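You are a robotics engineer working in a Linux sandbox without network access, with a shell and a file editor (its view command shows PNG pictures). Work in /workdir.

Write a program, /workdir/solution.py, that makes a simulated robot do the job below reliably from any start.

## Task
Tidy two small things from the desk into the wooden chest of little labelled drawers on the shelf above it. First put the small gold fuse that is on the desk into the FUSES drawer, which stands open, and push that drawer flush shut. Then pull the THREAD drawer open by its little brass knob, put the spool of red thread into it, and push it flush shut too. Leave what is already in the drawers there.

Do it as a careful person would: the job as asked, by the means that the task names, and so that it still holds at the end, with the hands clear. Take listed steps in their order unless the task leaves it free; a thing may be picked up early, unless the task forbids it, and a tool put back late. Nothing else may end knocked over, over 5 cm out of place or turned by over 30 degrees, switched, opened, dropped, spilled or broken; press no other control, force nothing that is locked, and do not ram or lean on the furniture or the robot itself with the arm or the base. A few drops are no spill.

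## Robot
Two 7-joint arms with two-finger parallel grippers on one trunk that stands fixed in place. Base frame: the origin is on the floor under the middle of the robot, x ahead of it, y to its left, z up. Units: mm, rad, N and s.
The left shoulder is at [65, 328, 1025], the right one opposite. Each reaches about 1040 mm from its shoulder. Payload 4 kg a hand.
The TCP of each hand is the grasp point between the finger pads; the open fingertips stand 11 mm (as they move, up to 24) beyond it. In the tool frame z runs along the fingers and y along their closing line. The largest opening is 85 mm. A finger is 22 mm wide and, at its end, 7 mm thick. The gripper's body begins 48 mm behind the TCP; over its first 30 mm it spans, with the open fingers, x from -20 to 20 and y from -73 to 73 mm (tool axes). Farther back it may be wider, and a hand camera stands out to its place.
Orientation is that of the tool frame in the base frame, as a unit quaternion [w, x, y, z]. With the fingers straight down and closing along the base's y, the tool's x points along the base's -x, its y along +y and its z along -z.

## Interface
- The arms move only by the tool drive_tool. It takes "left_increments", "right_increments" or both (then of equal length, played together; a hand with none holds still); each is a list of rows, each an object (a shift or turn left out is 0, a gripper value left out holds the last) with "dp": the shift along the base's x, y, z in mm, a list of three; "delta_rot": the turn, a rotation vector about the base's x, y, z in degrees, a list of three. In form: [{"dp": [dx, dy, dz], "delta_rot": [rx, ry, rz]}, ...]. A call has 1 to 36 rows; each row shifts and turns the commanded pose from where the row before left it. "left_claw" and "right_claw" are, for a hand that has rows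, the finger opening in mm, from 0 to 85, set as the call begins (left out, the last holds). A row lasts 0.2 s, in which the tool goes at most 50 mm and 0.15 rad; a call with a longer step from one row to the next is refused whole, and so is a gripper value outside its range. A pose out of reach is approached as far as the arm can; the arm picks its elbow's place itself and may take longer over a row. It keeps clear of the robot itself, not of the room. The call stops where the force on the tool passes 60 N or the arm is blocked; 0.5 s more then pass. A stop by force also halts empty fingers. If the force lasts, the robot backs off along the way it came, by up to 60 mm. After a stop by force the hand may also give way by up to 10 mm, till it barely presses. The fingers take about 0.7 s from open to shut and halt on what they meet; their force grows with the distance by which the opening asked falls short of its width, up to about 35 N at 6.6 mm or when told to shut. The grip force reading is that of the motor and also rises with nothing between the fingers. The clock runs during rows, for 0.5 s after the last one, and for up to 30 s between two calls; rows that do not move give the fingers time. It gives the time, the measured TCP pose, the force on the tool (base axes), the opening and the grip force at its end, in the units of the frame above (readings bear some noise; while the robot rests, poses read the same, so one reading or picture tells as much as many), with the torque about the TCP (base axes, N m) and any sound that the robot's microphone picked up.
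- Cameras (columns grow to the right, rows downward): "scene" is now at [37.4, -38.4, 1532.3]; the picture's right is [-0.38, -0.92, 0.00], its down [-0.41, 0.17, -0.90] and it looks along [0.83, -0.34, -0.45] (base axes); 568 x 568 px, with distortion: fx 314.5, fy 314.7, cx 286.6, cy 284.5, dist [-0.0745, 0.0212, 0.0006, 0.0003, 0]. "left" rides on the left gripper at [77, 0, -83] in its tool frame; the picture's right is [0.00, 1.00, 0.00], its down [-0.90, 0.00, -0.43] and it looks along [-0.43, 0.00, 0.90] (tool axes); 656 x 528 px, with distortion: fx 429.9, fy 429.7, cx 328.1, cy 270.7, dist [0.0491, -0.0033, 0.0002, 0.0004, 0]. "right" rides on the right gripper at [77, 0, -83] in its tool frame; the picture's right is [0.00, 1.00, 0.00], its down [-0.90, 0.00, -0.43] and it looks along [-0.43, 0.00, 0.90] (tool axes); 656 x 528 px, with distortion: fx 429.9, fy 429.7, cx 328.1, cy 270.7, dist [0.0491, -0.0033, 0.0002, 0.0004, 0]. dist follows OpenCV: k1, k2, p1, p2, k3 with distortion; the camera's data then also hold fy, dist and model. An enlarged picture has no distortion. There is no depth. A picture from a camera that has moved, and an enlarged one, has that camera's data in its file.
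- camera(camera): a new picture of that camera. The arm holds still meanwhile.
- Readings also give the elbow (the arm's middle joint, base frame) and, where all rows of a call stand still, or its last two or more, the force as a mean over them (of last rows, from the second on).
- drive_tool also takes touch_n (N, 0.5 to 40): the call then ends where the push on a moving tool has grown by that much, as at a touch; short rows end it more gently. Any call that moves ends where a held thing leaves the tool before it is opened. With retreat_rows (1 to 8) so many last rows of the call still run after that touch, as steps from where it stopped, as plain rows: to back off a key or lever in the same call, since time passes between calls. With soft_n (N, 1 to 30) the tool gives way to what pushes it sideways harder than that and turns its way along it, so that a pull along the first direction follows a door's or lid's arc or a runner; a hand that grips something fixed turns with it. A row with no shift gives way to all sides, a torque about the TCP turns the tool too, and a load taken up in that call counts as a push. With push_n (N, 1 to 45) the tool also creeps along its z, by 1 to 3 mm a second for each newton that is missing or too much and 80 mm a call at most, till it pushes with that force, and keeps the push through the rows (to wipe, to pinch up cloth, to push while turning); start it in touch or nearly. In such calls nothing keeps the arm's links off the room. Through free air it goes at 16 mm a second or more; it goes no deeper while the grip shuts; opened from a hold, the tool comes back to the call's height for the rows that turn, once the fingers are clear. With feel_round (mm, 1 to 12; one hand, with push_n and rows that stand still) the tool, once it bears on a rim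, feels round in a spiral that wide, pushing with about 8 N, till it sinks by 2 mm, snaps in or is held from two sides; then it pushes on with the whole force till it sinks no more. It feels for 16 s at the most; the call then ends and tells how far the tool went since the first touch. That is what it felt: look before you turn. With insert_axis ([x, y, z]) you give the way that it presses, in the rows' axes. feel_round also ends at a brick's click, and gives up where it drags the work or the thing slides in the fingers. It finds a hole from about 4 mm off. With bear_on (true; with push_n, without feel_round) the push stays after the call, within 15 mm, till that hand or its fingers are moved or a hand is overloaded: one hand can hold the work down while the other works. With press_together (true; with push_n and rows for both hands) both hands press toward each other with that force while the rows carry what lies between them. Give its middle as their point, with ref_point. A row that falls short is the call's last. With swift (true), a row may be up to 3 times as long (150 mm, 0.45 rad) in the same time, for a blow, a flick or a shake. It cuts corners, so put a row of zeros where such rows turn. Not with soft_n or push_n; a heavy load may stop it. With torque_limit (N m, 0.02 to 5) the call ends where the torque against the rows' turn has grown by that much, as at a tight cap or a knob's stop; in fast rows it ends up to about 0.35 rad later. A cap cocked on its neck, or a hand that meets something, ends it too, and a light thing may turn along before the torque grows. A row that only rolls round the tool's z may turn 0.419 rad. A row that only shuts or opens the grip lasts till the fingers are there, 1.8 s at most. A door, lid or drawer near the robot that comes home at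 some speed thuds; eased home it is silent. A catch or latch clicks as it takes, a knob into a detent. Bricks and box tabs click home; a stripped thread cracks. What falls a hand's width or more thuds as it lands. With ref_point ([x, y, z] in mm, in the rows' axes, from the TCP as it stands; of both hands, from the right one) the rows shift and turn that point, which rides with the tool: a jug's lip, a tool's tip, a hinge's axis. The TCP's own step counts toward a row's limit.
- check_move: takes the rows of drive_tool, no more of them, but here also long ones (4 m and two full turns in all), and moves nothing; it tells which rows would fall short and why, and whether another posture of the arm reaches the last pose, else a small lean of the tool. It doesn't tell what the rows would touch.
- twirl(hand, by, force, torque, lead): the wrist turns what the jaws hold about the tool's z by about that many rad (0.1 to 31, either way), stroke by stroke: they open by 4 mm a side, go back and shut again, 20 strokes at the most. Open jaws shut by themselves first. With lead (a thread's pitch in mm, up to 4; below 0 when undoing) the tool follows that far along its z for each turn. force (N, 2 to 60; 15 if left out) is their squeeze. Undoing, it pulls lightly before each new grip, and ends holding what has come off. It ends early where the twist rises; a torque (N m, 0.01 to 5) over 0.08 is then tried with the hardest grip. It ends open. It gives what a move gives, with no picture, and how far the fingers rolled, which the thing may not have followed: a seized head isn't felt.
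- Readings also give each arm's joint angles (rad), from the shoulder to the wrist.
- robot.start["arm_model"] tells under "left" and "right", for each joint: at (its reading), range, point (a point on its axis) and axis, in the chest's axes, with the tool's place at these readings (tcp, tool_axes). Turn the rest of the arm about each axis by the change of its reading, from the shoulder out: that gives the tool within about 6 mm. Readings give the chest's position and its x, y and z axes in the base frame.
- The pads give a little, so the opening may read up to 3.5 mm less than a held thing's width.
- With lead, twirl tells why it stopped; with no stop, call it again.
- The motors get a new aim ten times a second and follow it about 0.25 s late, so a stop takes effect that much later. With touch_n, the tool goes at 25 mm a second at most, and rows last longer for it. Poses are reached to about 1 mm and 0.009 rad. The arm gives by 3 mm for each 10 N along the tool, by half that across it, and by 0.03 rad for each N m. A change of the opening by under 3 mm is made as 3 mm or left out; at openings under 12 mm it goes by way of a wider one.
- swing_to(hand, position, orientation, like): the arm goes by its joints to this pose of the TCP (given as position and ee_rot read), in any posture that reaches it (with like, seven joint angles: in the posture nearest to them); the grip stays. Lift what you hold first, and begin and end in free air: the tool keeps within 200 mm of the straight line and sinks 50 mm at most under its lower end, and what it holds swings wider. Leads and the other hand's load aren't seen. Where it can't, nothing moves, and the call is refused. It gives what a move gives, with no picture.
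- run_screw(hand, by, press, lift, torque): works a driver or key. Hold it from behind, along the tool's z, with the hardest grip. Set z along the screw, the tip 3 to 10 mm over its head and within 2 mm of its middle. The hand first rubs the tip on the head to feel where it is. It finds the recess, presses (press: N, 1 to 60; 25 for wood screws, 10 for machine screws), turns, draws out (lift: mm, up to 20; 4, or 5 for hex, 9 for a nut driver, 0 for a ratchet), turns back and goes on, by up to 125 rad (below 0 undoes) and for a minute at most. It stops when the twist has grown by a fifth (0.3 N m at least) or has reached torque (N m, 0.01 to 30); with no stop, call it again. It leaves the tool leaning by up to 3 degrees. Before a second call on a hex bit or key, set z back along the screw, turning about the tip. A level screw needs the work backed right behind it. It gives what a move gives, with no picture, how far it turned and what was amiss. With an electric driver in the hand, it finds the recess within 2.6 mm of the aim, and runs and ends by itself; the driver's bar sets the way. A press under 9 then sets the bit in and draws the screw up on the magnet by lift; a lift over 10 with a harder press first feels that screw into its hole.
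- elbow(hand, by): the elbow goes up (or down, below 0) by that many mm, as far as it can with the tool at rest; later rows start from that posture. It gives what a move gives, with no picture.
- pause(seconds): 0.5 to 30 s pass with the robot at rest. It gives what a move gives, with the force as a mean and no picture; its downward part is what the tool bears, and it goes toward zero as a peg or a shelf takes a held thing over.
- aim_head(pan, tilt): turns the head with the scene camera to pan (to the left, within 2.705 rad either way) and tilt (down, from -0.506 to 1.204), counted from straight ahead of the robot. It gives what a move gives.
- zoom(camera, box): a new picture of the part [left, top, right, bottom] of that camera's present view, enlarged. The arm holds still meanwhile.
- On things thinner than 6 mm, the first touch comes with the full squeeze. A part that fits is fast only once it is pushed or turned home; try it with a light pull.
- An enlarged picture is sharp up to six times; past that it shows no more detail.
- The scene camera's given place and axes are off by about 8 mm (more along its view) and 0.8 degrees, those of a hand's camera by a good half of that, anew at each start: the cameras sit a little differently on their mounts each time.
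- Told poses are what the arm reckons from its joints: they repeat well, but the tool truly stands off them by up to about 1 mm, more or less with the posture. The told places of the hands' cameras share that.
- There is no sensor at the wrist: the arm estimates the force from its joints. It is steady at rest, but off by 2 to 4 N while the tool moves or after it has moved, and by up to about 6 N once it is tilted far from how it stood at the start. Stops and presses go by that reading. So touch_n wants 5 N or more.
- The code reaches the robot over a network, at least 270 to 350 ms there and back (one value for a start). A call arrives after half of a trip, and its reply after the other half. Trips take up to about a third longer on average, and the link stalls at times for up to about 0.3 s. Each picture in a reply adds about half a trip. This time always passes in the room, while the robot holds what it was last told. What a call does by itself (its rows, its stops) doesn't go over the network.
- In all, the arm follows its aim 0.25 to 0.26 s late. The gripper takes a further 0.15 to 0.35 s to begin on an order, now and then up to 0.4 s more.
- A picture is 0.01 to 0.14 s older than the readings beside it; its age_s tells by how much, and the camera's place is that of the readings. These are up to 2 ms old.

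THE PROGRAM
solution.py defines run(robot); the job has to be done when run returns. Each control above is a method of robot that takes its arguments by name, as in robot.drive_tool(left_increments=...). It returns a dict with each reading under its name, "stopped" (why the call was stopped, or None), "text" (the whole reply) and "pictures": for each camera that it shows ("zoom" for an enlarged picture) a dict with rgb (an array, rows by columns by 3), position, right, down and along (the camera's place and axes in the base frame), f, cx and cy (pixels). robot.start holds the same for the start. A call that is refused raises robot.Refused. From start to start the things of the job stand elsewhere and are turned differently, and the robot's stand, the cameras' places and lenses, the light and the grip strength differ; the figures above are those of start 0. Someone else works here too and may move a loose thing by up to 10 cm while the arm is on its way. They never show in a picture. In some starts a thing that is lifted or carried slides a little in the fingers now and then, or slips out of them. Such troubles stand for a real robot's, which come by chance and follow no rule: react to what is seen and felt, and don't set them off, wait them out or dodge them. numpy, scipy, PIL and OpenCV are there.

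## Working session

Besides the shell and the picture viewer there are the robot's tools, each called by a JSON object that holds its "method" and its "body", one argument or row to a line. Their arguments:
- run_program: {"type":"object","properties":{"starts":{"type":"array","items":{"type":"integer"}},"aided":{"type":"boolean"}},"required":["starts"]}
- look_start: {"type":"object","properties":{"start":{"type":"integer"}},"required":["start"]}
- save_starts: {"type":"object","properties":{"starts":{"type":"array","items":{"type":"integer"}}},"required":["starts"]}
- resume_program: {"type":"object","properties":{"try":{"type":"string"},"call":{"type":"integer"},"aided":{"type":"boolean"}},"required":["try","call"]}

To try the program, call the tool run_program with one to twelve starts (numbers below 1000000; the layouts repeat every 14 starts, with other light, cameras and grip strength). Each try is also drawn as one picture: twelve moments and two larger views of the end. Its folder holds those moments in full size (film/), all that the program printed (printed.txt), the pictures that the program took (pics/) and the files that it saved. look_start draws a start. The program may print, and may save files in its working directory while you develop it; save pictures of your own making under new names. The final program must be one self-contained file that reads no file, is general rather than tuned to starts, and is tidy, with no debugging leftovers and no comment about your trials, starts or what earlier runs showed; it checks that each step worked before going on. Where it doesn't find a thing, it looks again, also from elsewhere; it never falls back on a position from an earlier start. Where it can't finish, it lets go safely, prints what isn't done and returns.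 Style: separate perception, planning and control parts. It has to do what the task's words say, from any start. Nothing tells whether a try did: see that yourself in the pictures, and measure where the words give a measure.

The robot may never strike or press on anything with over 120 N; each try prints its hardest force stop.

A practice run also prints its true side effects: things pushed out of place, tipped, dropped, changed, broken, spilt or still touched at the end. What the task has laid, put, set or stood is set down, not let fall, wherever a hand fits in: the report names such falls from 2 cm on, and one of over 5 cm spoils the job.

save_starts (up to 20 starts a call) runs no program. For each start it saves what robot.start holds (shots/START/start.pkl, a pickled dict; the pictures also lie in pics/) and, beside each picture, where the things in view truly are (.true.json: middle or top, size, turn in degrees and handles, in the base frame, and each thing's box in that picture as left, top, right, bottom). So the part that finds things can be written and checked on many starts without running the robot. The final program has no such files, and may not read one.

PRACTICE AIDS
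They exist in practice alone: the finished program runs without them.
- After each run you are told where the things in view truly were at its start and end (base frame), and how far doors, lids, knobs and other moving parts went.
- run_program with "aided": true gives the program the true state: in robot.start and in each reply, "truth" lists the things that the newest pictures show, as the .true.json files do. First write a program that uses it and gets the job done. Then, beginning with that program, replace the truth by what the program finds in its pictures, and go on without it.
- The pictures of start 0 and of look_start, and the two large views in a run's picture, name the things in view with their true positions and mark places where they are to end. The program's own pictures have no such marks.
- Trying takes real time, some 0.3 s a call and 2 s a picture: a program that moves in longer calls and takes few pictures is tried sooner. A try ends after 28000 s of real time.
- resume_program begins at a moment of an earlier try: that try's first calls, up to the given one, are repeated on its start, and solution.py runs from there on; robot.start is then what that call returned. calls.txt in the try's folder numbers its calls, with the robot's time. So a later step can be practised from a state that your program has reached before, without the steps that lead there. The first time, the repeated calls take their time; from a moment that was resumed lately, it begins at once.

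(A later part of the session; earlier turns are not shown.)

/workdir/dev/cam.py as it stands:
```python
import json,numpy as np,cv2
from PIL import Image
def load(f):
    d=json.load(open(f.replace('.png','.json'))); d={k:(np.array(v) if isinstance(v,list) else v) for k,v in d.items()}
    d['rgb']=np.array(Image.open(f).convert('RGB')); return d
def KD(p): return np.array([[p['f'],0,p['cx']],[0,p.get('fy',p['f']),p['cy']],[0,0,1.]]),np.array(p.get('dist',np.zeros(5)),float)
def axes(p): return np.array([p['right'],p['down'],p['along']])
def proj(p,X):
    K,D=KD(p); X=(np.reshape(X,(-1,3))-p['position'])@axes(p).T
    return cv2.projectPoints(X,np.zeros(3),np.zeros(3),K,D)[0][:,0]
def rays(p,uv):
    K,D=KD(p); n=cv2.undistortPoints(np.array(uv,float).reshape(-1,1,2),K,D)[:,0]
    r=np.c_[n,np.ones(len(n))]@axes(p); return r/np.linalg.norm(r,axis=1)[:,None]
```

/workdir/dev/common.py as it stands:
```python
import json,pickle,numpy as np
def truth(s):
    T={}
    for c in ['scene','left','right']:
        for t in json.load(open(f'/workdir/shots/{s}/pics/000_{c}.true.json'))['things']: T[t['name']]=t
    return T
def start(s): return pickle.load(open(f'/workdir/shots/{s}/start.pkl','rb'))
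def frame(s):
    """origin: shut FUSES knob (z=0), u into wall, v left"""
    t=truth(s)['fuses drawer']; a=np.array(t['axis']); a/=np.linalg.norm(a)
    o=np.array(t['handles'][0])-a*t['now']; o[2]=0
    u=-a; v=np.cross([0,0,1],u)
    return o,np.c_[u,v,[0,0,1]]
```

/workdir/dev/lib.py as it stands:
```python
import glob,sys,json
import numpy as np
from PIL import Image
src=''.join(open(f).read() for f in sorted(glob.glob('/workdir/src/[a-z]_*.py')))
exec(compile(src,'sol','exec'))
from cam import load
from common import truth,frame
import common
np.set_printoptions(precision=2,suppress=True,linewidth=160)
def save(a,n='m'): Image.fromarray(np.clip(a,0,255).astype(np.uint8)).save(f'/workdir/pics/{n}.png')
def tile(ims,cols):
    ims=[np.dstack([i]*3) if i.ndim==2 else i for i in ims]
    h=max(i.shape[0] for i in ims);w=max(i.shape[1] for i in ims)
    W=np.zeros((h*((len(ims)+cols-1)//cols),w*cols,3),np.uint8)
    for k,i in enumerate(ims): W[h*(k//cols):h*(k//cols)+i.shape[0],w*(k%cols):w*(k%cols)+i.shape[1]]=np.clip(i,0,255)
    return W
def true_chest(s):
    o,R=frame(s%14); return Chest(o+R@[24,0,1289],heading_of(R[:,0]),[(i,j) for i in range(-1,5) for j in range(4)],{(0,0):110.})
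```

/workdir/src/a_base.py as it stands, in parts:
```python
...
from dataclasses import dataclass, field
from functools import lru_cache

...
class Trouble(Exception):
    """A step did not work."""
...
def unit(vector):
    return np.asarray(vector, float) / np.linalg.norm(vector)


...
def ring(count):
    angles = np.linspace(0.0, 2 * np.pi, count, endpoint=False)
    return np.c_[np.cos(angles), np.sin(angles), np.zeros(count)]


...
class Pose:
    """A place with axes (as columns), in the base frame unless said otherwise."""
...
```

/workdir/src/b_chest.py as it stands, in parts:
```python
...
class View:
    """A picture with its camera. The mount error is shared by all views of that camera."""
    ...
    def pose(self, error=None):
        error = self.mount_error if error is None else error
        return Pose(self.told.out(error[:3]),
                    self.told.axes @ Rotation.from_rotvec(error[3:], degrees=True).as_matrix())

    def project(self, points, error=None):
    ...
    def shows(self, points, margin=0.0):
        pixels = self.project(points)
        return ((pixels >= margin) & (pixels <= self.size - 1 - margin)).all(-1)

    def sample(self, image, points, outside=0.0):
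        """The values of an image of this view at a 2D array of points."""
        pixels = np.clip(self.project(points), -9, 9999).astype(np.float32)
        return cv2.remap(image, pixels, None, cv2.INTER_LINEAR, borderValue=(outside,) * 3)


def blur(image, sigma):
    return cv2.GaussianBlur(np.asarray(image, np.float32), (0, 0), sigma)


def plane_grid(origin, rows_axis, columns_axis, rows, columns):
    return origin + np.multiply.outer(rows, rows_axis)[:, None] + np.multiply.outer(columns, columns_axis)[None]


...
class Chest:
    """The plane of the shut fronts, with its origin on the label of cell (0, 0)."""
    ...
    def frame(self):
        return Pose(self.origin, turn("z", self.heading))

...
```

{"method": "run_program", "body": {
  "starts": [14,15,16,19],
  "aided": true
}}

```text
start 14: the program ran to its end; ended at 188 s after 116 calls; force stops 0; side effects: none; picture: runs/009_start14/film.png
truly, at the start (base frame, mm): plug fuse middle [671.0, -138.0, 774.0], turned 132.0 degrees; fuses drawer middle [875.0, -459.0, 1261.0], slid to 110.0 (shut 0.0, open 115.0); thread drawer middle [879.0, -611.0, 1261.0], slid to 0.0 (shut 0.0, open 115.0); thread spool middle [750.0, -272.0, 782.0], turned -157.0 degrees; brooch middle [453.0, -438.0, 766.0], turned -135.0 degrees; reading glasses middle [552.0, -339.0, 769.0], turned -135.0 degrees; Monday evening lid middle [480.0, -582.0, 784.0], turned to -0.0 degrees (shut 0.0, open 125.0); Tuesday evening lid middle [462.0, -600.0, 784.0], turned to -0.0 degrees (shut 0.0, open 125.0)
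truly, at the end (base frame, mm): plug fuse middle [671.0, -138.0, 774.0], turned 132.0 degrees; fuses drawer middle [953.0, -537.0, 1261.0], slid to -0.0 (shut 0.0, open 115.0); thread drawer middle [879.0, -611.0, 1261.0], slid to -0.0 (shut 0.0, open 115.0); thread spool middle [750.0, -272.0, 782.0], turned -157.0 degrees; brooch middle [453.0, -438.0, 766.0], turned -135.0 degrees; reading glasses middle [552.0, -339.0, 769.0], turned -135.0 degrees; Monday evening lid middle [480.0, -582.0, 784.0], turned to -0.0 degrees (shut 0.0, open 125.0); Tuesday evening lid middle [462.0, -600.0, 784.0], turned to -0.0 degrees (shut 0.0, open 125.0); ultrasonic cleaner clean key middle [624.0, -519.0, 793.0], slid to -0.0 (shut 0.0, open 4.0); Wednesday evening lid middle [443.0, -619.0, 784.0], turned to -0.0 degrees (shut 0.0, open 125.0); rechargeable battery middle [295.0, -596.0, 766.0], turned -135.0 degrees; Thursday evening lid middle [425.0, -637.0, 784.0], turned to -0.0 degrees (shut 0.0, open 125.0); Friday evening lid middle [407.0, -656.0, 784.0], turned to -0.0 degrees (shut 0.0, open 125.0); evening pill box middle [426.0, -638.0, 771.0], turned -135.0 degrees
truly, parts that move: fuses drawer slides from 0 (shut) to 115 (open) mm: 110 at the start, -0 to 110 on the way, -0 at the end; thread drawer slides from 0 (shut) to 115 (open) mm: 0 at the start, 0 to 108.6 on the way, -0 at the end; Monday evening lid turns from 0 (shut) to 125 (open) degrees: -0 at the start, -0 to -0 on the way, -0 at the end; Tuesday evening lid turns from 0 (shut) to 125 (open) degrees: -0 at the start, -0 to -0 on the way, -0 at the end; ultrasonic cleaner clean key slides from 0 (shut) to 4 (open) mm: -0 at the start, -0 to -0 on the way, -0 at the end; Wednesday evening lid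 turns from 0 (shut) to 125 (open) degrees: -0 at the start, -0 to -0 on the way, -0 at the end; Thursday evening lid turns from 0 (shut) to 125 (open) degrees: -0 at the start, -0 to -0 on the way, -0 at the end; Friday evening lid turns from 0 (shut) to 125 (open) degrees: -0 at the start, -0 to -0 on the way, -0 at the end
{'FUSES': (3, -3), 'THREAD': (2, -3)} 24 {(3, -3): 109.83188523000601}
head knob err [-1.2  8.7 -1.4] head -0.36 None
right knob err [ 0.6 -0.8 -0.4] head 0.07 [-2.63, -7.98, -3.36, 0.14, -0.34, 0.11]
FUSES open 110.0 110.0
THREAD open 108.7 108.6

start 15: the program ran to its end; ended at 212 s after 126 calls; force stops 0; side effects: none; picture: runs/009_start15/film.png
truly, at the start (base frame, mm): plug fuse middle [548.0, 547.0, 774.0], turned -142.0 degrees; fuses drawer middle [894.0, 244.0, 1261.0], slid to 110.0 (shut 0.0, open 115.0); thread drawer middle [1004.0, 139.0, 1261.0], slid to 0.0 (shut 0.0, open 115.0); thread spool middle [641.0, 221.0, 782.0], turned 42.0 degrees; rechargeable battery middle [580.0, -353.0, 766.0], turned -90.0 degrees; rechargeable battery middle [580.0, -308.0, 766.0], turned -90.0 degrees; rechargeable battery middle [580.0, -263.0, 766.0], turned -90.0 degrees; right hearing aid middle [596.0, 321.0, 765.0], turned -90.0 degrees; left hearing aid middle [596.0, 401.0, 765.0], turned -90.0 degrees; shopping list middle [580.0, -480.0, 761.0], its own corners [[506.0, -436.0, 760.0], [515.0, -536.0, 761.0], [654.0, -524.0, 760.0], [645.0, -424.0, 760.0]], 100% lying open
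truly, at the end (base frame, mm): plug fuse middle [548.0, 547.0, 774.0], turned -142.0 degrees; fuses drawer middle [1004.0, 244.0, 1261.0], slid to -0.0 (shut 0.0, open 115.0); thread drawer middle [1004.0, 139.0, 1261.0], slid to -0.0 (shut 0.0, open 115.0); thread spool middle [641.0, 221.0, 782.0], turned 42.0 degrees; rechargeable battery middle [580.0, -308.0, 766.0], turned -90.0 degrees; rechargeable battery middle [580.0, -353.0, 766.0], turned -90.0 degrees; rechargeable battery middle [580.0, -263.0, 766.0], turned -90.0 degrees; right hearing aid middle [596.0, 321.0, 765.0], turned -90.0 degrees; left hearing aid middle [596.0, 401.0, 765.0], turned -90.0 degrees; shopping list middle [580.0, -480.0, 761.0], its own corners [[506.0, -436.0, 760.0], [515.0, -536.0, 761.0], [654.0, -524.0, 760.0], [645.0, -424.0, 760.0]], 100% lying open; Sunday evening lid middle [701.0, -278.0, 784.0], turned to -0.0 degrees (shut 0.0, open 125.0); Saturday evening lid middle [701.0, -252.0, 784.0], turned to -0.0 degrees (shut 0.0, open 125.0); reading glasses middle [580.0, 100.0, 769.0], turned -90.0 degrees; Friday evening lid middle [701.0, -226.0, 784.0], turned to -0.0 degrees (shut 0.0, open 125.0)
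truly, parts that move: fuses drawer slides from 0 (shut) to 115 (open) mm: 110 at the start, -0 to 110 on the way, -0 at the end; thread drawer slides from 0 (shut) to 115 (open) mm: 0 at the start, 0 to 108.9 on the way, -0 at the end; Sunday evening lid turns from 0 (shut) to 125 (open) degrees: -0 at the start, -0 to -0 on the way, -0 at the end; Saturday evening lid turns from 0 (shut) to 125 (open) degrees: -0 at the start, -0 to -0 on the way, -0 at the end; Friday evening lid turns from 0 (shut) to 125 (open) degrees: -0 at the start, -0 to -0 on the way, -0 at the end; chalk drawer slides from 0 (shut) to 115 (open) mm: 0 at the start, 0 to 0 on the way, 0 at the end; dice drawer slides from 0 (shut) to 115 (open) mm: 0 at the start, 0 to 0 on the way, 0 at the end; magnets drawer slides from 0 (shut) to 115 (open) mm: 0 at the start, 0 to 0 on the way, 0 at the end
{'FUSES': (2, -3), 'THREAD': (1, -3)} 24 {(2, -3): 109.1990418995402}
head knob err [-5.9 -6.   0.4] head -0.16 None
left knob err [ 1.6  0.2 -0.5] head -0.02 [-3.13, -2.97, -10.1, -0.16, 0.39, 0.41]
FUSES open 110.0 110.0
THREAD open 109.1 108.9

start 16: the program ran to its end; ended at 206 s after 124 calls; force stops 0; side effects: none; picture: runs/009_start16/film.png
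truly, at the start (base frame, mm): plug fuse middle [652.0, -239.0, 774.0], turned 13.0 degrees; fuses drawer middle [663.0, -672.0, 1261.0], slid to 110.0 (shut 0.0, open 115.0); thread spool middle [602.0, -600.0, 782.0], turned -162.0 degrees; right hearing aid middle [507.0, -406.0, 765.0], turned -135.0 degrees; left hearing aid middle [563.0, -350.0, 765.0], turned -135.0 degrees; reading glasses middle [339.0, -552.0, 769.0], turned -135.0 degrees
truly, at the end (base frame, mm): plug fuse middle [652.0, -239.0, 774.0], turned 13.0 degrees; fuses drawer middle [741.0, -749.0, 1261.0], slid to 0.0 (shut 0.0, open 115.0); thread drawer middle [667.0, -824.0, 1261.0], slid to -0.0 (shut 0.0, open 115.0); thread spool middle [602.0, -600.0, 782.0], turned -162.0 degrees; right hearing aid middle [507.0, -406.0, 765.0], turned -135.0 degrees; left hearing aid middle [563.0, -350.0, 765.0], turned -135.0 degrees; reading glasses middle [339.0, -552.0, 769.0], turned -135.0 degrees; hearing aid dryer dry key middle [621.0, -529.0, 791.0], slid to -0.0 (shut 0.0, open 4.0)
truly, parts that move: fuses drawer slides from 0 (shut) to 115 (open) mm: 110 at the start, -0 to 110 on the way, 0 at the end; thread drawer slides from 0 (shut) to 115 (open) mm: 0 at the start, 0 to 110.1 on the way, -0 at the end; magnets drawer slides from 0 (shut) to 115 (open) mm: 0 at the start, 0 to 0 on the way, 0 at the end; chalk drawer slides from 0 (shut) to 115 (open) mm: 0 at the start, 0 to 0 on the way, 0 at the end; beads drawer slides from 0 (shut) to 115 (open) mm: 0 at the start, 0 to 0 on the way, 0 at the end; dice drawer slides from 0 (shut) to 115 (open) mm: 0 at the start, 0 to 0 on the way, 0 at the end; rings drawer slides from 0 (shut) to 115 (open) mm: 0 at the start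, 0 to 0 on the way, 0 at the end; spares drawer slides from 0 (shut) to 115 (open) mm: 0 at the start, 0 to 0 on the way, 0 at the end
{'FUSES': (0, -3), 'THREAD': (-1, -3)} 24 {(0, -3): 111.01397903076293}
head knob err [-11.8  -4.9  -8.5] head 0.15 None
right knob err [0.  0.8 0.2] head -0.07 [-0.32, 1.77, -8.63, -0.19, -0.01, 0.23]
FUSES open 110.0 110.0
THREAD open 110.2 110.1

start 19: the program ran to its end; ended at 184 s after 142 calls; force stops 0; side effects: none; picture: runs/009_start19/film.png
truly, at the start (base frame, mm): plug fuse middle [692.0, -412.0, 774.0], turned -87.0 degrees; fuses drawer middle [805.0, -530.0, 1261.0], slid to 110.0 (shut 0.0, open 115.0); thread spool middle [618.0, -332.0, 782.0], turned 88.0 degrees; reading glasses middle [481.0, -410.0, 769.0], turned -135.0 degrees; brooch middle [382.0, -509.0, 766.0], turned -135.0 degrees
truly, at the end (base frame, mm): plug fuse middle [692.0, -412.0, 774.0], turned -87.0 degrees; fuses drawer middle [882.0, -608.0, 1261.0], slid to -0.0 (shut 0.0, open 115.0); thread drawer middle [808.0, -682.0, 1261.0], slid to -0.0 (shut 0.0, open 115.0); thread spool middle [618.0, -332.0, 782.0], turned 88.0 degrees; reading glasses middle [481.0, -410.0, 769.0], turned -135.0 degrees; right hearing aid middle [648.0, -265.0, 765.0], turned -135.0 degrees; ultrasonic cleaner clean key middle [553.0, -590.0, 793.0], slid to -0.0 (shut 0.0, open 4.0); Monday evening lid middle [409.0, -653.0, 784.0], turned to -0.0 degrees (shut 0.0, open 125.0); ultrasonic cleaner lid middle [649.0, -621.0, 862.0], turned to -0.0 degrees (shut 0.0, open 105.0)
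truly, parts that move: fuses drawer slides from 0 (shut) to 115 (open) mm: 110 at the start, -0 to 110 on the way, -0 at the end; ultrasonic cleaner clean key slides from 0 (shut) to 4 (open) mm: -0 at the start, -0 to -0 on the way, -0 at the end; Monday evening lid turns from 0 (shut) to 125 (open) degrees: -0 at the start, -0 to -0 on the way, -0 at the end; ultrasonic cleaner lid turns from 0 (shut) to 105 (open) degrees: -0 at the start, -0 to -0 on the way, -0 at the end; thread drawer slides from 0 (shut) to 115 (open) mm: 0 at the start, 0 to 109.8 on the way, -0 at the end; magnets drawer slides from 0 (shut) to 115 (open) mm: 0 at the start, 0 to 0 on the way, 0 at the end; beads drawer slides from 0 (shut) to 115 (open) mm: 0 at the start, 0 to 0 on the way, 0 at the end; chalk drawer slides from 0 (shut) to 115 (open) mm: 0 at the start, 0 to 0 on the way, 0 at the end
{'FUSES': (2, -3), 'THREAD': (1, -3)} 24 {(2, -3): 110.10371011413403}
head knob err [ 1.3 -6.7 -4.5] head 0.6 None
right knob err [-0.2 -0.7 -0.6] head -0.03 [2.66, -1.02, -3.72, 0.16, 0.48, -0.45]
FUSES open 110.0 110.0
no way inside FUSES
no way inside FUSES
THREAD open 109.9 109.8
```

```bash
cd /workdir/dev && cat >> lib.py <<'E'
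import pickle
def groups(run):
    m=pickle.load(open(f'/workdir/runs/{run}/meta.pkl','rb'))
    for kind,side,ns,T,op in m['groups']:
        c=Chest(*m['chest'],dict(op)); c.names=m['cells']
        yield kind,[View(load(f'/workdir/runs/{run}/pics/{n:03d}_{side}.png'),m['mount'][side].copy()) for n in ns],T,c
RUNS=['007_start8','008_start21','009_start14','009_start15','009_start16','009_start19']
E
cat > t6.py <<'E'
from lib import *
ims=[]
for r in RUNS:
    for kind,vs,T,c in groups(r):
        if kind=='search': ims.append(vs[0].rgb)
        if kind.startswith('survey'): ims.append(vs[0 if 'fuse' in kind else 2].rgb)
        if kind=='inside THREAD': ims.append(vs[0].rgb)
save(cv2.resize(tile(ims,4),None,fx=.62,fy=.62,interpolation=cv2.INTER_AREA))
E
python3 t6.py; grep short ../runs/009_start19/trace.txt | cut -c1-150 | head -3; grep -c short ../runs/009*/trace.txt; grep -h heard ../runs/009*/trace.txt | cut -c1-60,150-400
```

```text
17 check_move right hand would fall short: row 1 (row 1: joint 1 at its end (1 is at the shoulder); short by 8.0 mm and 0.07 rad; another posture of t
18 check_move right hand would fall short: row 2 (row 2: joint 1 at its end (1 is at the shoulder); short by 6.0 mm and 0.087 rad; another posture of 
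19 check_move right hand would fall short: row 2 (row 2: joint 1 at its end (1 is at the shoulder); short by 9.0 mm and 0.07 rad; another posture of t
../runs/009_start14/trace.txt:0
../runs/009_start15/trace.txt:0
../runs/009_start16/trace.txt:0
../runs/009_start19/trace.txt:32
109 drive r 28 {'touch_n': 12.0} t 176.2 [787.7, -518.6, 126 in row 27 (right hand): the force on the tool changed by as much as was asked; the commanded pose now lies on the row's line, as far along as the tool got heard: thud
71 drive l 23 {'touch_n': 12.0} t 128.5 [874.0, 243.4, 1262.n row 22 (left hand): the force on the tool changed by as much as was asked; the commanded pose now lies on the row's line, as far along as the tool got heard: thud
135 drive r 23 {'touch_n': 12.0} t 172.8 [716.8, -589.8, 126d in row 23 (right hand): the force on the tool changed by as much as was asked; the commanded pose now lies on the row's line, as far along as the tool got heard: thudTraceback (most recent call last):
  File "/workdir/dev/t6.py", line 4, in <module>
    for kind,vs,T,c in groups(r):
                       ~~~~~~^^^
  File "/workdir/dev/lib.py", line 24, in groups
    yield kind,[View(load(f'/workdir/runs/{run}/pics/{n:03d}_{side}.png'),m['mount'][side].copy()) for n in ns],T,c
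                     ~~~~^^^^^^^^^^^^^^^^^^^^^^^^^^^^^^^^^^^^^^^^^^^^^^^^
  File "/workdir/dev/cam.py", line 4, in load
    d=json.load(open(f.replace('.png','.json'))); d={k:(np.array(v) if isinstance(v,list) else v) for k,v in d.items()}
                ~~~~^^^^^^^^^^^^^^^^^^^^^^^^^^^
FileNotFoundError: [Errno 2] No such file or directory: '/workdir/runs/007_start8/pics/046_left.json'
```

View /workdir/pics/m.png

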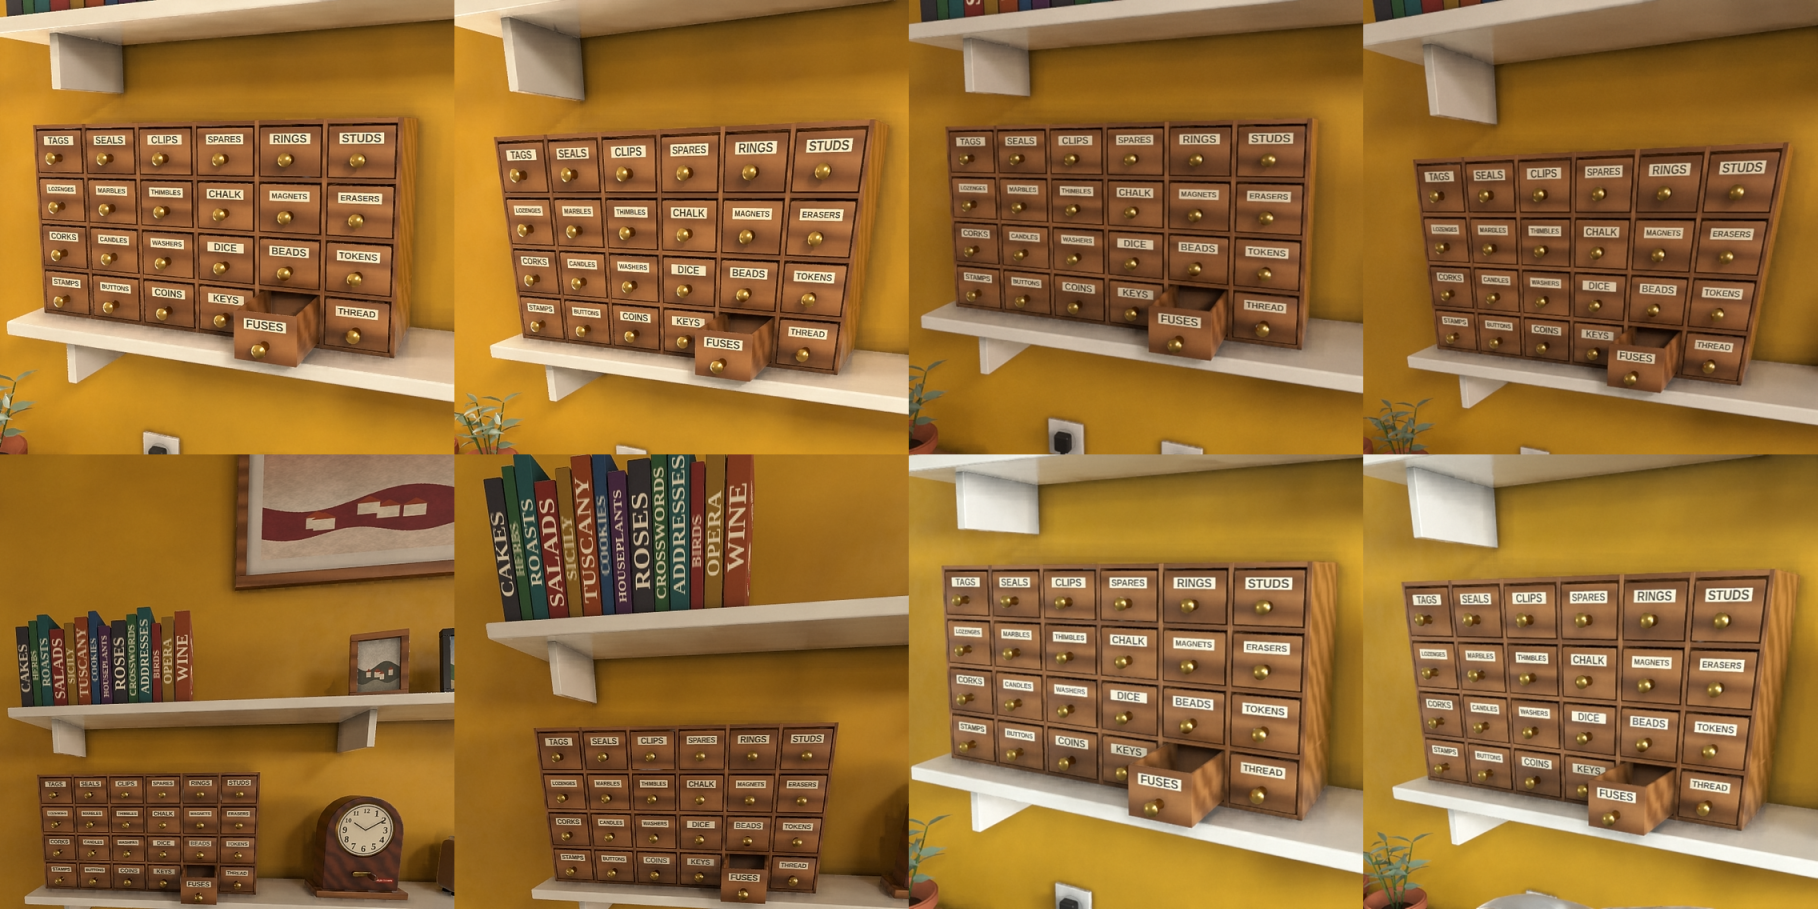

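```bash
cd /workdir/dev && python3 - <<'E'
s=open('lib.py').read()
s=s.replace("    for kind,side,ns,T,op in m['groups']:","""    calls=[int(l.split()[0]) for l in open(f'/workdir/runs/{run}/trace.txt') if l.split()[1] in('camera','zoom')]
    F=dict(zip(calls,[f for f in sorted(glob.glob(f'/workdir/runs/{run}/pics/*.png')) if '/000_' not in f]))
    for kind,side,ns,T,op in m['groups']:""").replace("f'/workdir/runs/{run}/pics/{n:03d}_{side}.png'","F[n]")
open('lib.py','w').write(s)
E
python3 t6.py
```

```text
(no output)
```

View /workdir/pics/m.png

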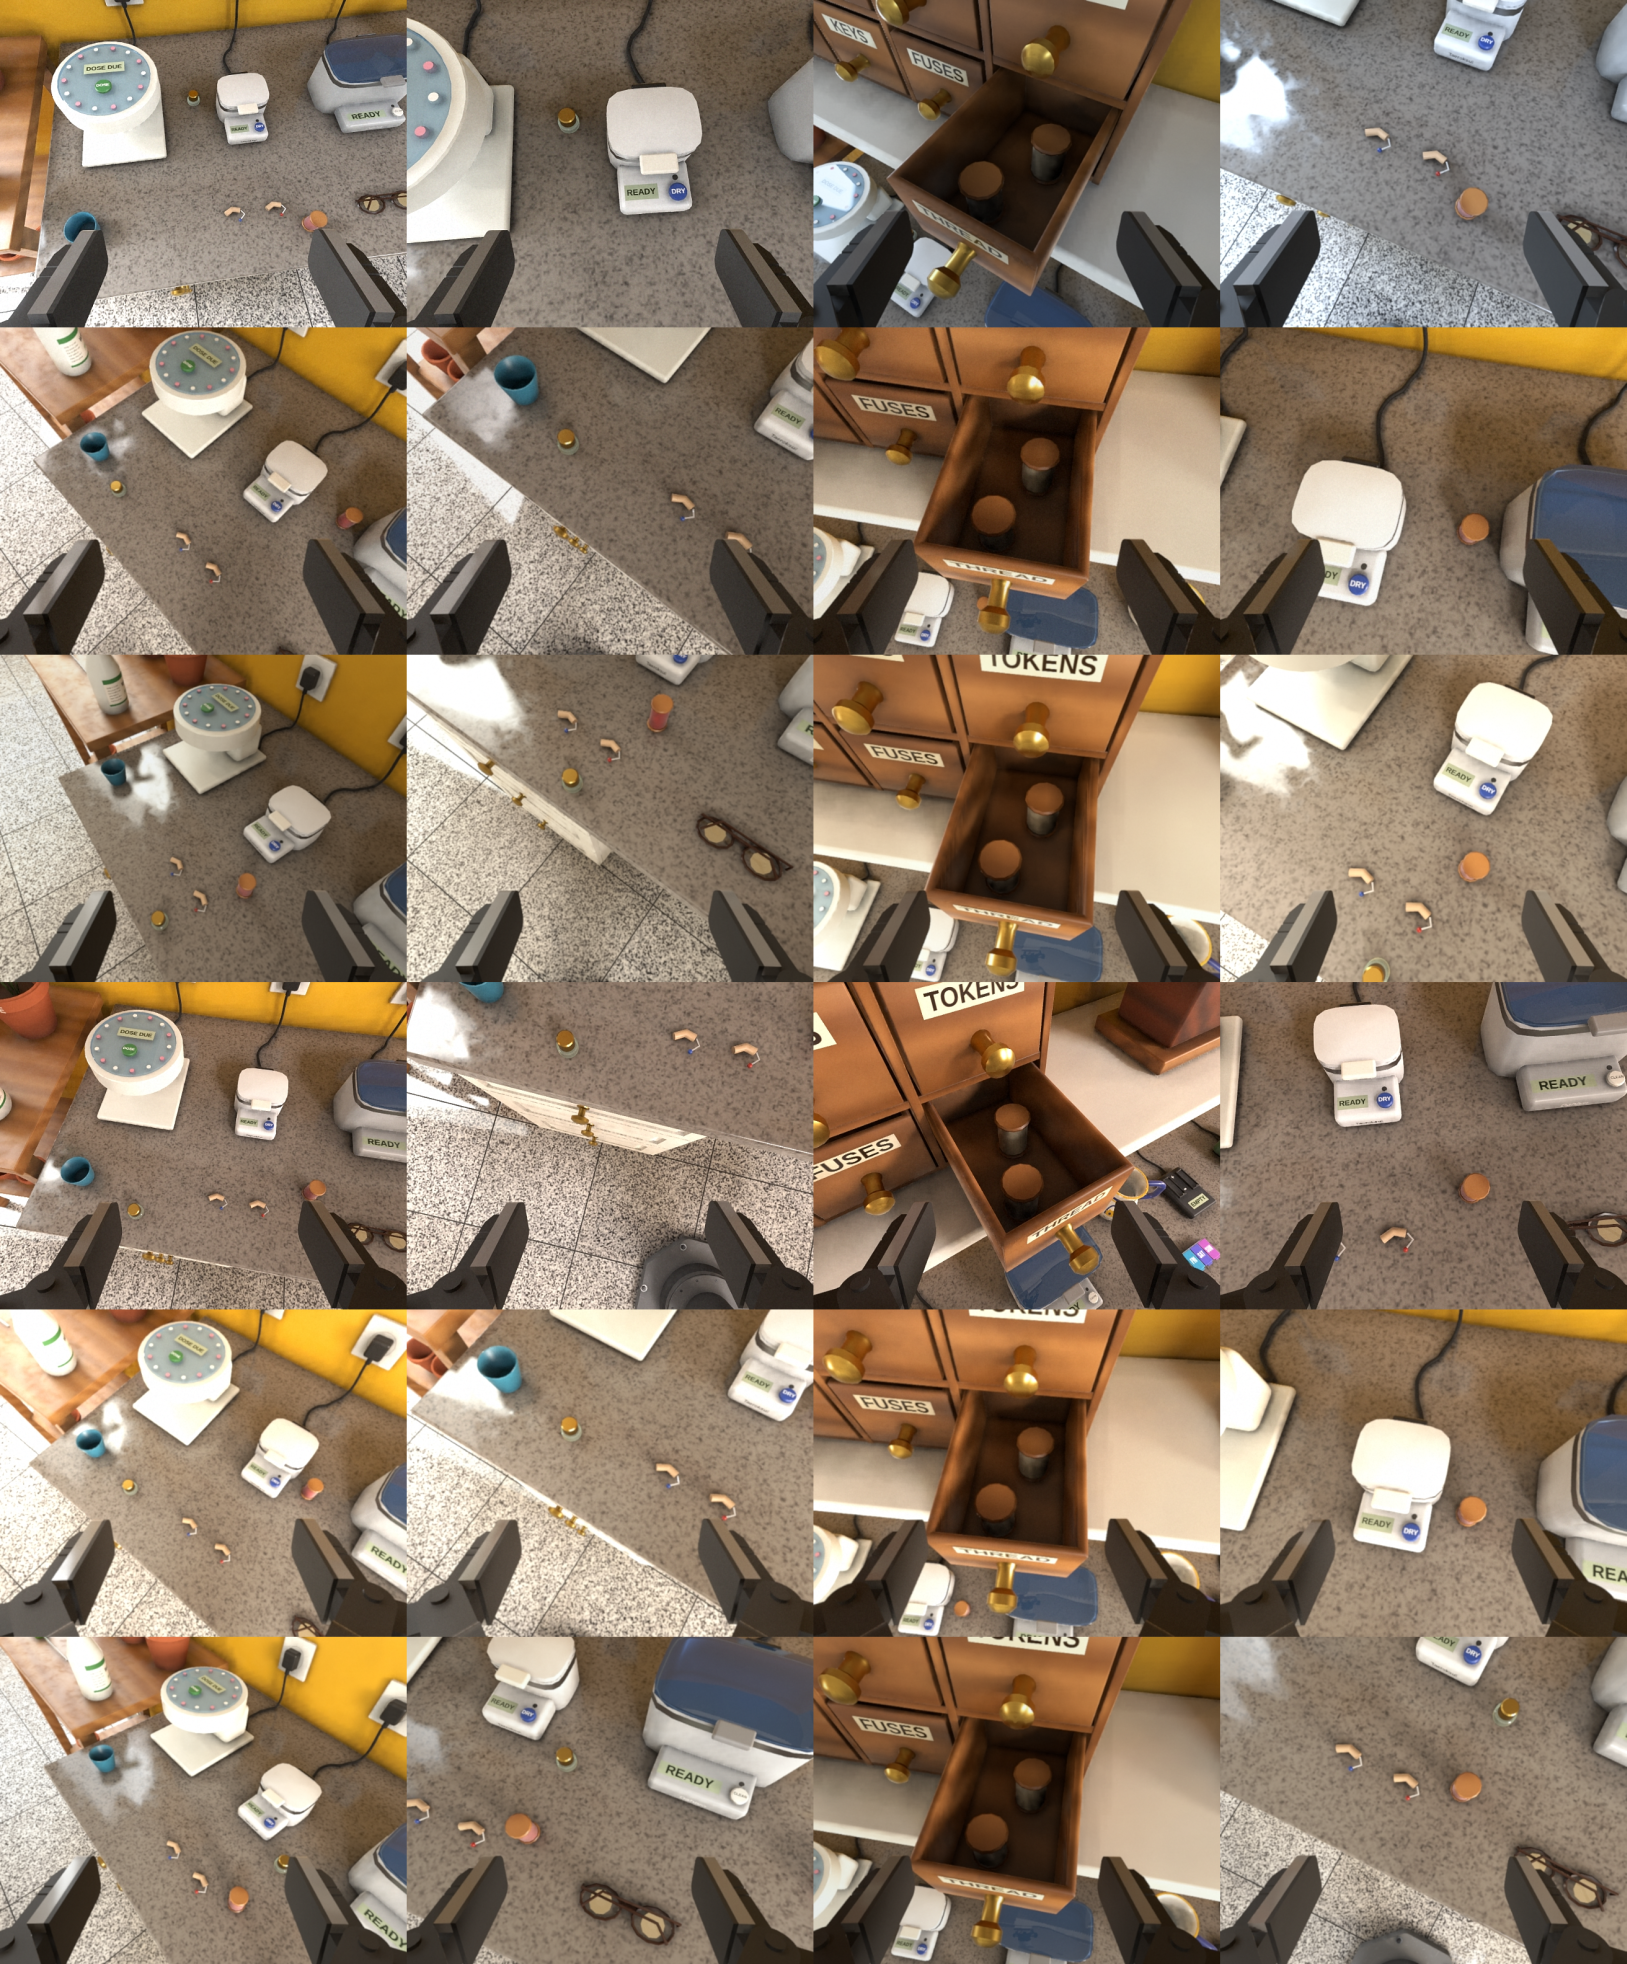

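```bash
cd /workdir && cat > src/c_desk.py <<'E'
# ======================================================================================
# Perception: the desk and what is in the way on it
# ======================================================================================

USUAL_DESK_Z, DESK_Z_RANGE = 750.0, 70.0
CLUTTER_HEIGHT = 170.0


def grain(view):
    """The fine pattern of a picture, scaled to a like contrast everywhere."""
    shade = np.log(view.rgb.mean(-1) + 8.0)
    fine = blur(shade, 1.1) - blur(shade, 3.5)
    return fine / np.sqrt(blur(fine ** 2, 5.0) + 0.003 ** 2)


def level_grid(frame, xs, ys):
    return plane_grid(frame.origin, frame.axes[:, 0], frame.axes[:, 1], xs, ys)


def measure_desk_height(views, spot, guess, reach):
    """The height at which the views agree on the desk's grain around a spot."""
    grains, span = [grain(view) for view in views], np.arange(-130.0, 130.0, 2.5)

    def agreement(z):
        points = level_grid(Pose(np.r_[spot[:2], z], np.eye(3)), span, span)
        patches = [view.sample(image, points) for view, image in zip(views, grains)]
        return np.mean(np.sum(patches, 0) ** 2 - np.sum(np.square(patches), 0)) / (len(views) * (len(views) - 1))

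    coarse = max(guess + np.arange(-reach, reach + 1.0, 2.0), key=agreement)
    fine = max(coarse + np.arange(-2.0, 2.1, 0.25), key=agreement)
    if agreement(fine) < 0.04:
        raise Trouble("the desk top was not recognised")
    return float(fine)


def bare_ground(views, points):
    """For each view, which of the desk's points it shows bare, and which it shows at all."""
    patches = [view.sample(grain(view), points) for view in views]
    shown = [view.shows(points, 4) & (view.sample(FINGER_ZONE(view), points) < 0.5) for view in views]
    bare = [np.zeros(points.shape[:2], bool) for _ in views]
    for i, j in combinations(range(len(views)), 2):
        (dx, dy), _ = cv2.phaseCorrelate(patches[i] * shown[j], patches[j] * shown[i])
        other = ndimage.shift(patches[j], np.clip([-dy, -dx], -2.0, 2.0), order=1)
        match = blur(patches[i] * other, 3.0) / np.sqrt(blur(patches[i] ** 2, 3.0) * blur(other ** 2, 3.0) + 0.01)
        agreed = (match > 0.6) & shown[i] & shown[j]
        bare[i] |= agreed
        bare[j] |= agreed
    return bare, shown


def FINGER_ZONE(view):
    m = np.zeros(view.rgb.shape[:2], np.float32)
    return m
E
sed -i 's/^from functools import lru_cache/from functools import lru_cache\nfrom itertools import combinations/' src/a_base.py
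cd dev && cat > t7.py <<'E'
from lib import *
import time
ims=[]
for r in RUNS:
    for kind,vs,T,c in groups(r):
        if kind.startswith('survey'):
            spot=np.r_[T[kind[7:]]['centre'][:2],760.]; t=time.time()
            z=measure_desk_height(vs,spot,750,70); spot[2]=z
            P=level_grid(Pose(spot,c.frame.axes),np.arange(120,-260,-1.5),np.arange(200,-200,-1.5))
            bare,shown=bare_ground(vs,P); print(r,kind,z,round(time.time()-t,1))
            im=vs[0].sample(vs[0].rgb,P); n=np.sum(bare,0)
            ims+= [im,np.dstack([n*63,n*63,np.sum(shown,0)*63])]
save(tile(ims,6))
E
python3 t7.py
```

```text
007_start8 survey plug fuse 760.5 0.3
007_start8 survey thread spool 759.75 0.3
008_start21 survey plug fuse 760.25 0.3
008_start21 survey thread spool 760.0 0.3
009_start14 survey plug fuse 761.25 0.3
009_start14 survey thread spool 759.75 0.3
009_start15 survey plug fuse 760.75 0.3
009_start15 survey thread spool 760.5 0.4
009_start16 survey plug fuse 760.0 0.3
009_start16 survey thread spool 759.5 0.3
009_start19 survey plug fuse 760.0 0.3
009_start19 survey thread spool 759.5 0.3
```

View /workdir/pics/m.png

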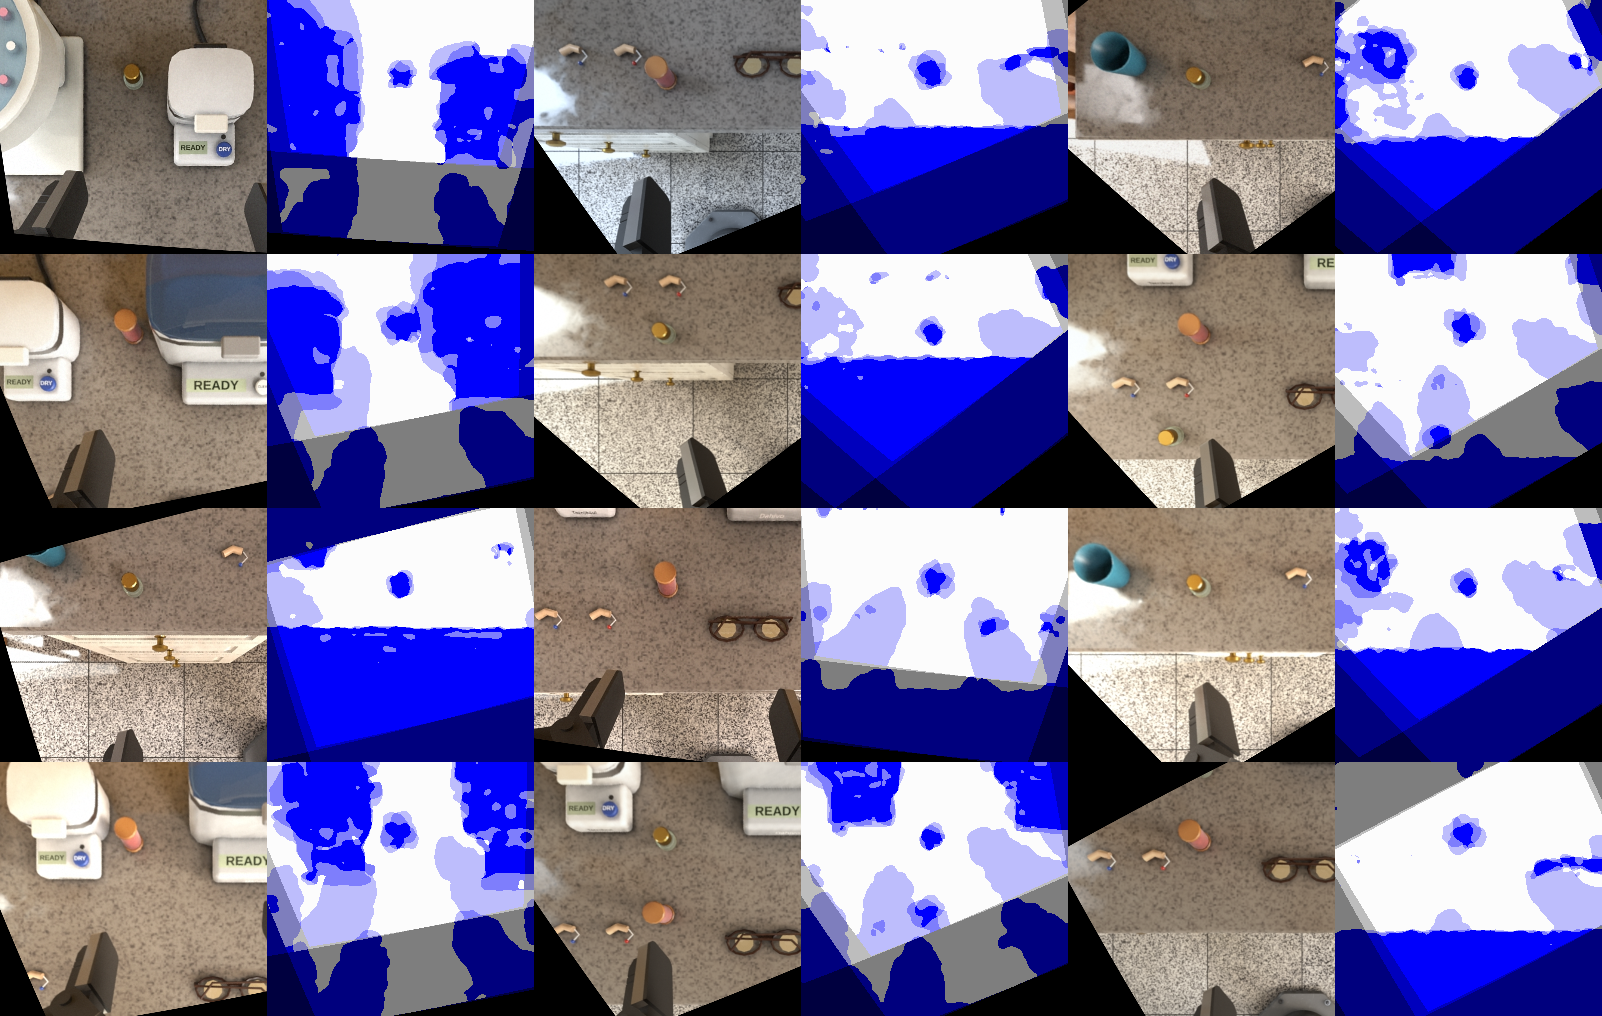

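```bash
cd /workdir/dev && cat > t8.py <<'E'
from lib import *
ims=[]
def feat(rgb):
    l=np.log(np.asarray(rgb,float)+6); return np.stack([l[...,0]-l[...,1],l[...,1]-l[...,2],l[...,1]],-1)
for r in RUNS:
    for kind,vs,T,c in groups(r):
        if kind.startswith('survey'):
            C=np.r_[T[kind[7:]]['centre'][:2],760.]; fuse='fuse' in kind
            for k,v in enumerate(vs):
                p=v.project(C+[0,0,15]).round().astype(int)
                im=np.pad(v.rgb,((40,40),(40,40),(0,0)))[p[1]:p[1]+80,p[0]:p[0]+80]
                if k!=1: ims.append(cv2.resize(im,None,fx=2.5,fy=2.5,interpolation=cv2.INTER_CUBIC))
                if k: continue
                ref=np.median(feat(v.sample(v.rgb,(C+ring(60)*45)[None]))[0],0)
                h=unit((v.pose().origin-C)*[1,1,0])
                pts=[C+[0,0,28],C+h*10.5+[0,0,20],C+h*14+[0,0,5]] if fuse else [C+[0,0,44],C+h*13+[0,0,20],C+h*15+[0,0,1]]
                print(r[4:],'F' if fuse else 'S',ref,*(feat(v.sample(cv2.blur(v.rgb,(3,3)),np.array([pts])))[0]-ref))
save(tile(ims,9))
E
python3 t8.py
```

```text
start8 F [0.14 0.16 4.39] [0.24 0.82 0.09] [ 0.2   0.61 -0.48] [-0.16 -0.03  0.29]
start8 S [0.02 0.   4.73] [0.27 0.34 0.12] [ 0.44 -0.04 -0.44] [ 0.11  0.06 -0.54]
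start21 F [0.14 0.15 4.64] [0.21 0.72 0.01] [ 0.14  0.57 -0.48] [-0.12  0.01  0.16]
start21 S [0.13 0.16 4.64] [0.31 0.5  0.13] [ 0.43 -0.07 -0.2 ] [ 0.1   0.01 -0.22]
start14 F [0.13 0.17 4.81] [0.17 0.7  0.1 ] [ 0.17  0.48 -0.66] [-0.07  0.03 -0.1 ]
start14 S [0.13 0.17 4.9 ] [0.26 0.34 0.09] [ 0.41 -0.06 -0.35] [ 0.12  0.08 -0.36]
start15 F [0.16 0.14 4.83] [ 0.25  0.8  -0.19] [ 0.17  0.57 -0.54] [-0.1   0.01  0.05]
start15 S [0.17 0.15 4.71] [0.29 0.44 0.09] [ 0.4  -0.06 -0.14] [ 0.13  0.11 -0.3 ]
start16 F [0.14 0.18 4.99] [0.19 0.77 0.04] [ 0.16  0.52 -0.59] [-0.11 -0.    0.14]
start16 S [0.15 0.16 4.9 ] [0.29 0.47 0.12] [ 0.38 -0.06  0.09] [0.13 0.14 0.01]
start19 F [0.13 0.15 4.79] [ 0.18  0.71 -0.1 ] [ 0.16  0.54 -0.57] [-0.09  0.02  0.11]
start19 S [0.14 0.15 4.74] [0.27 0.41 0.05] [ 0.37 -0.06  0.01] [ 0.11  0.06 -0.39]
```

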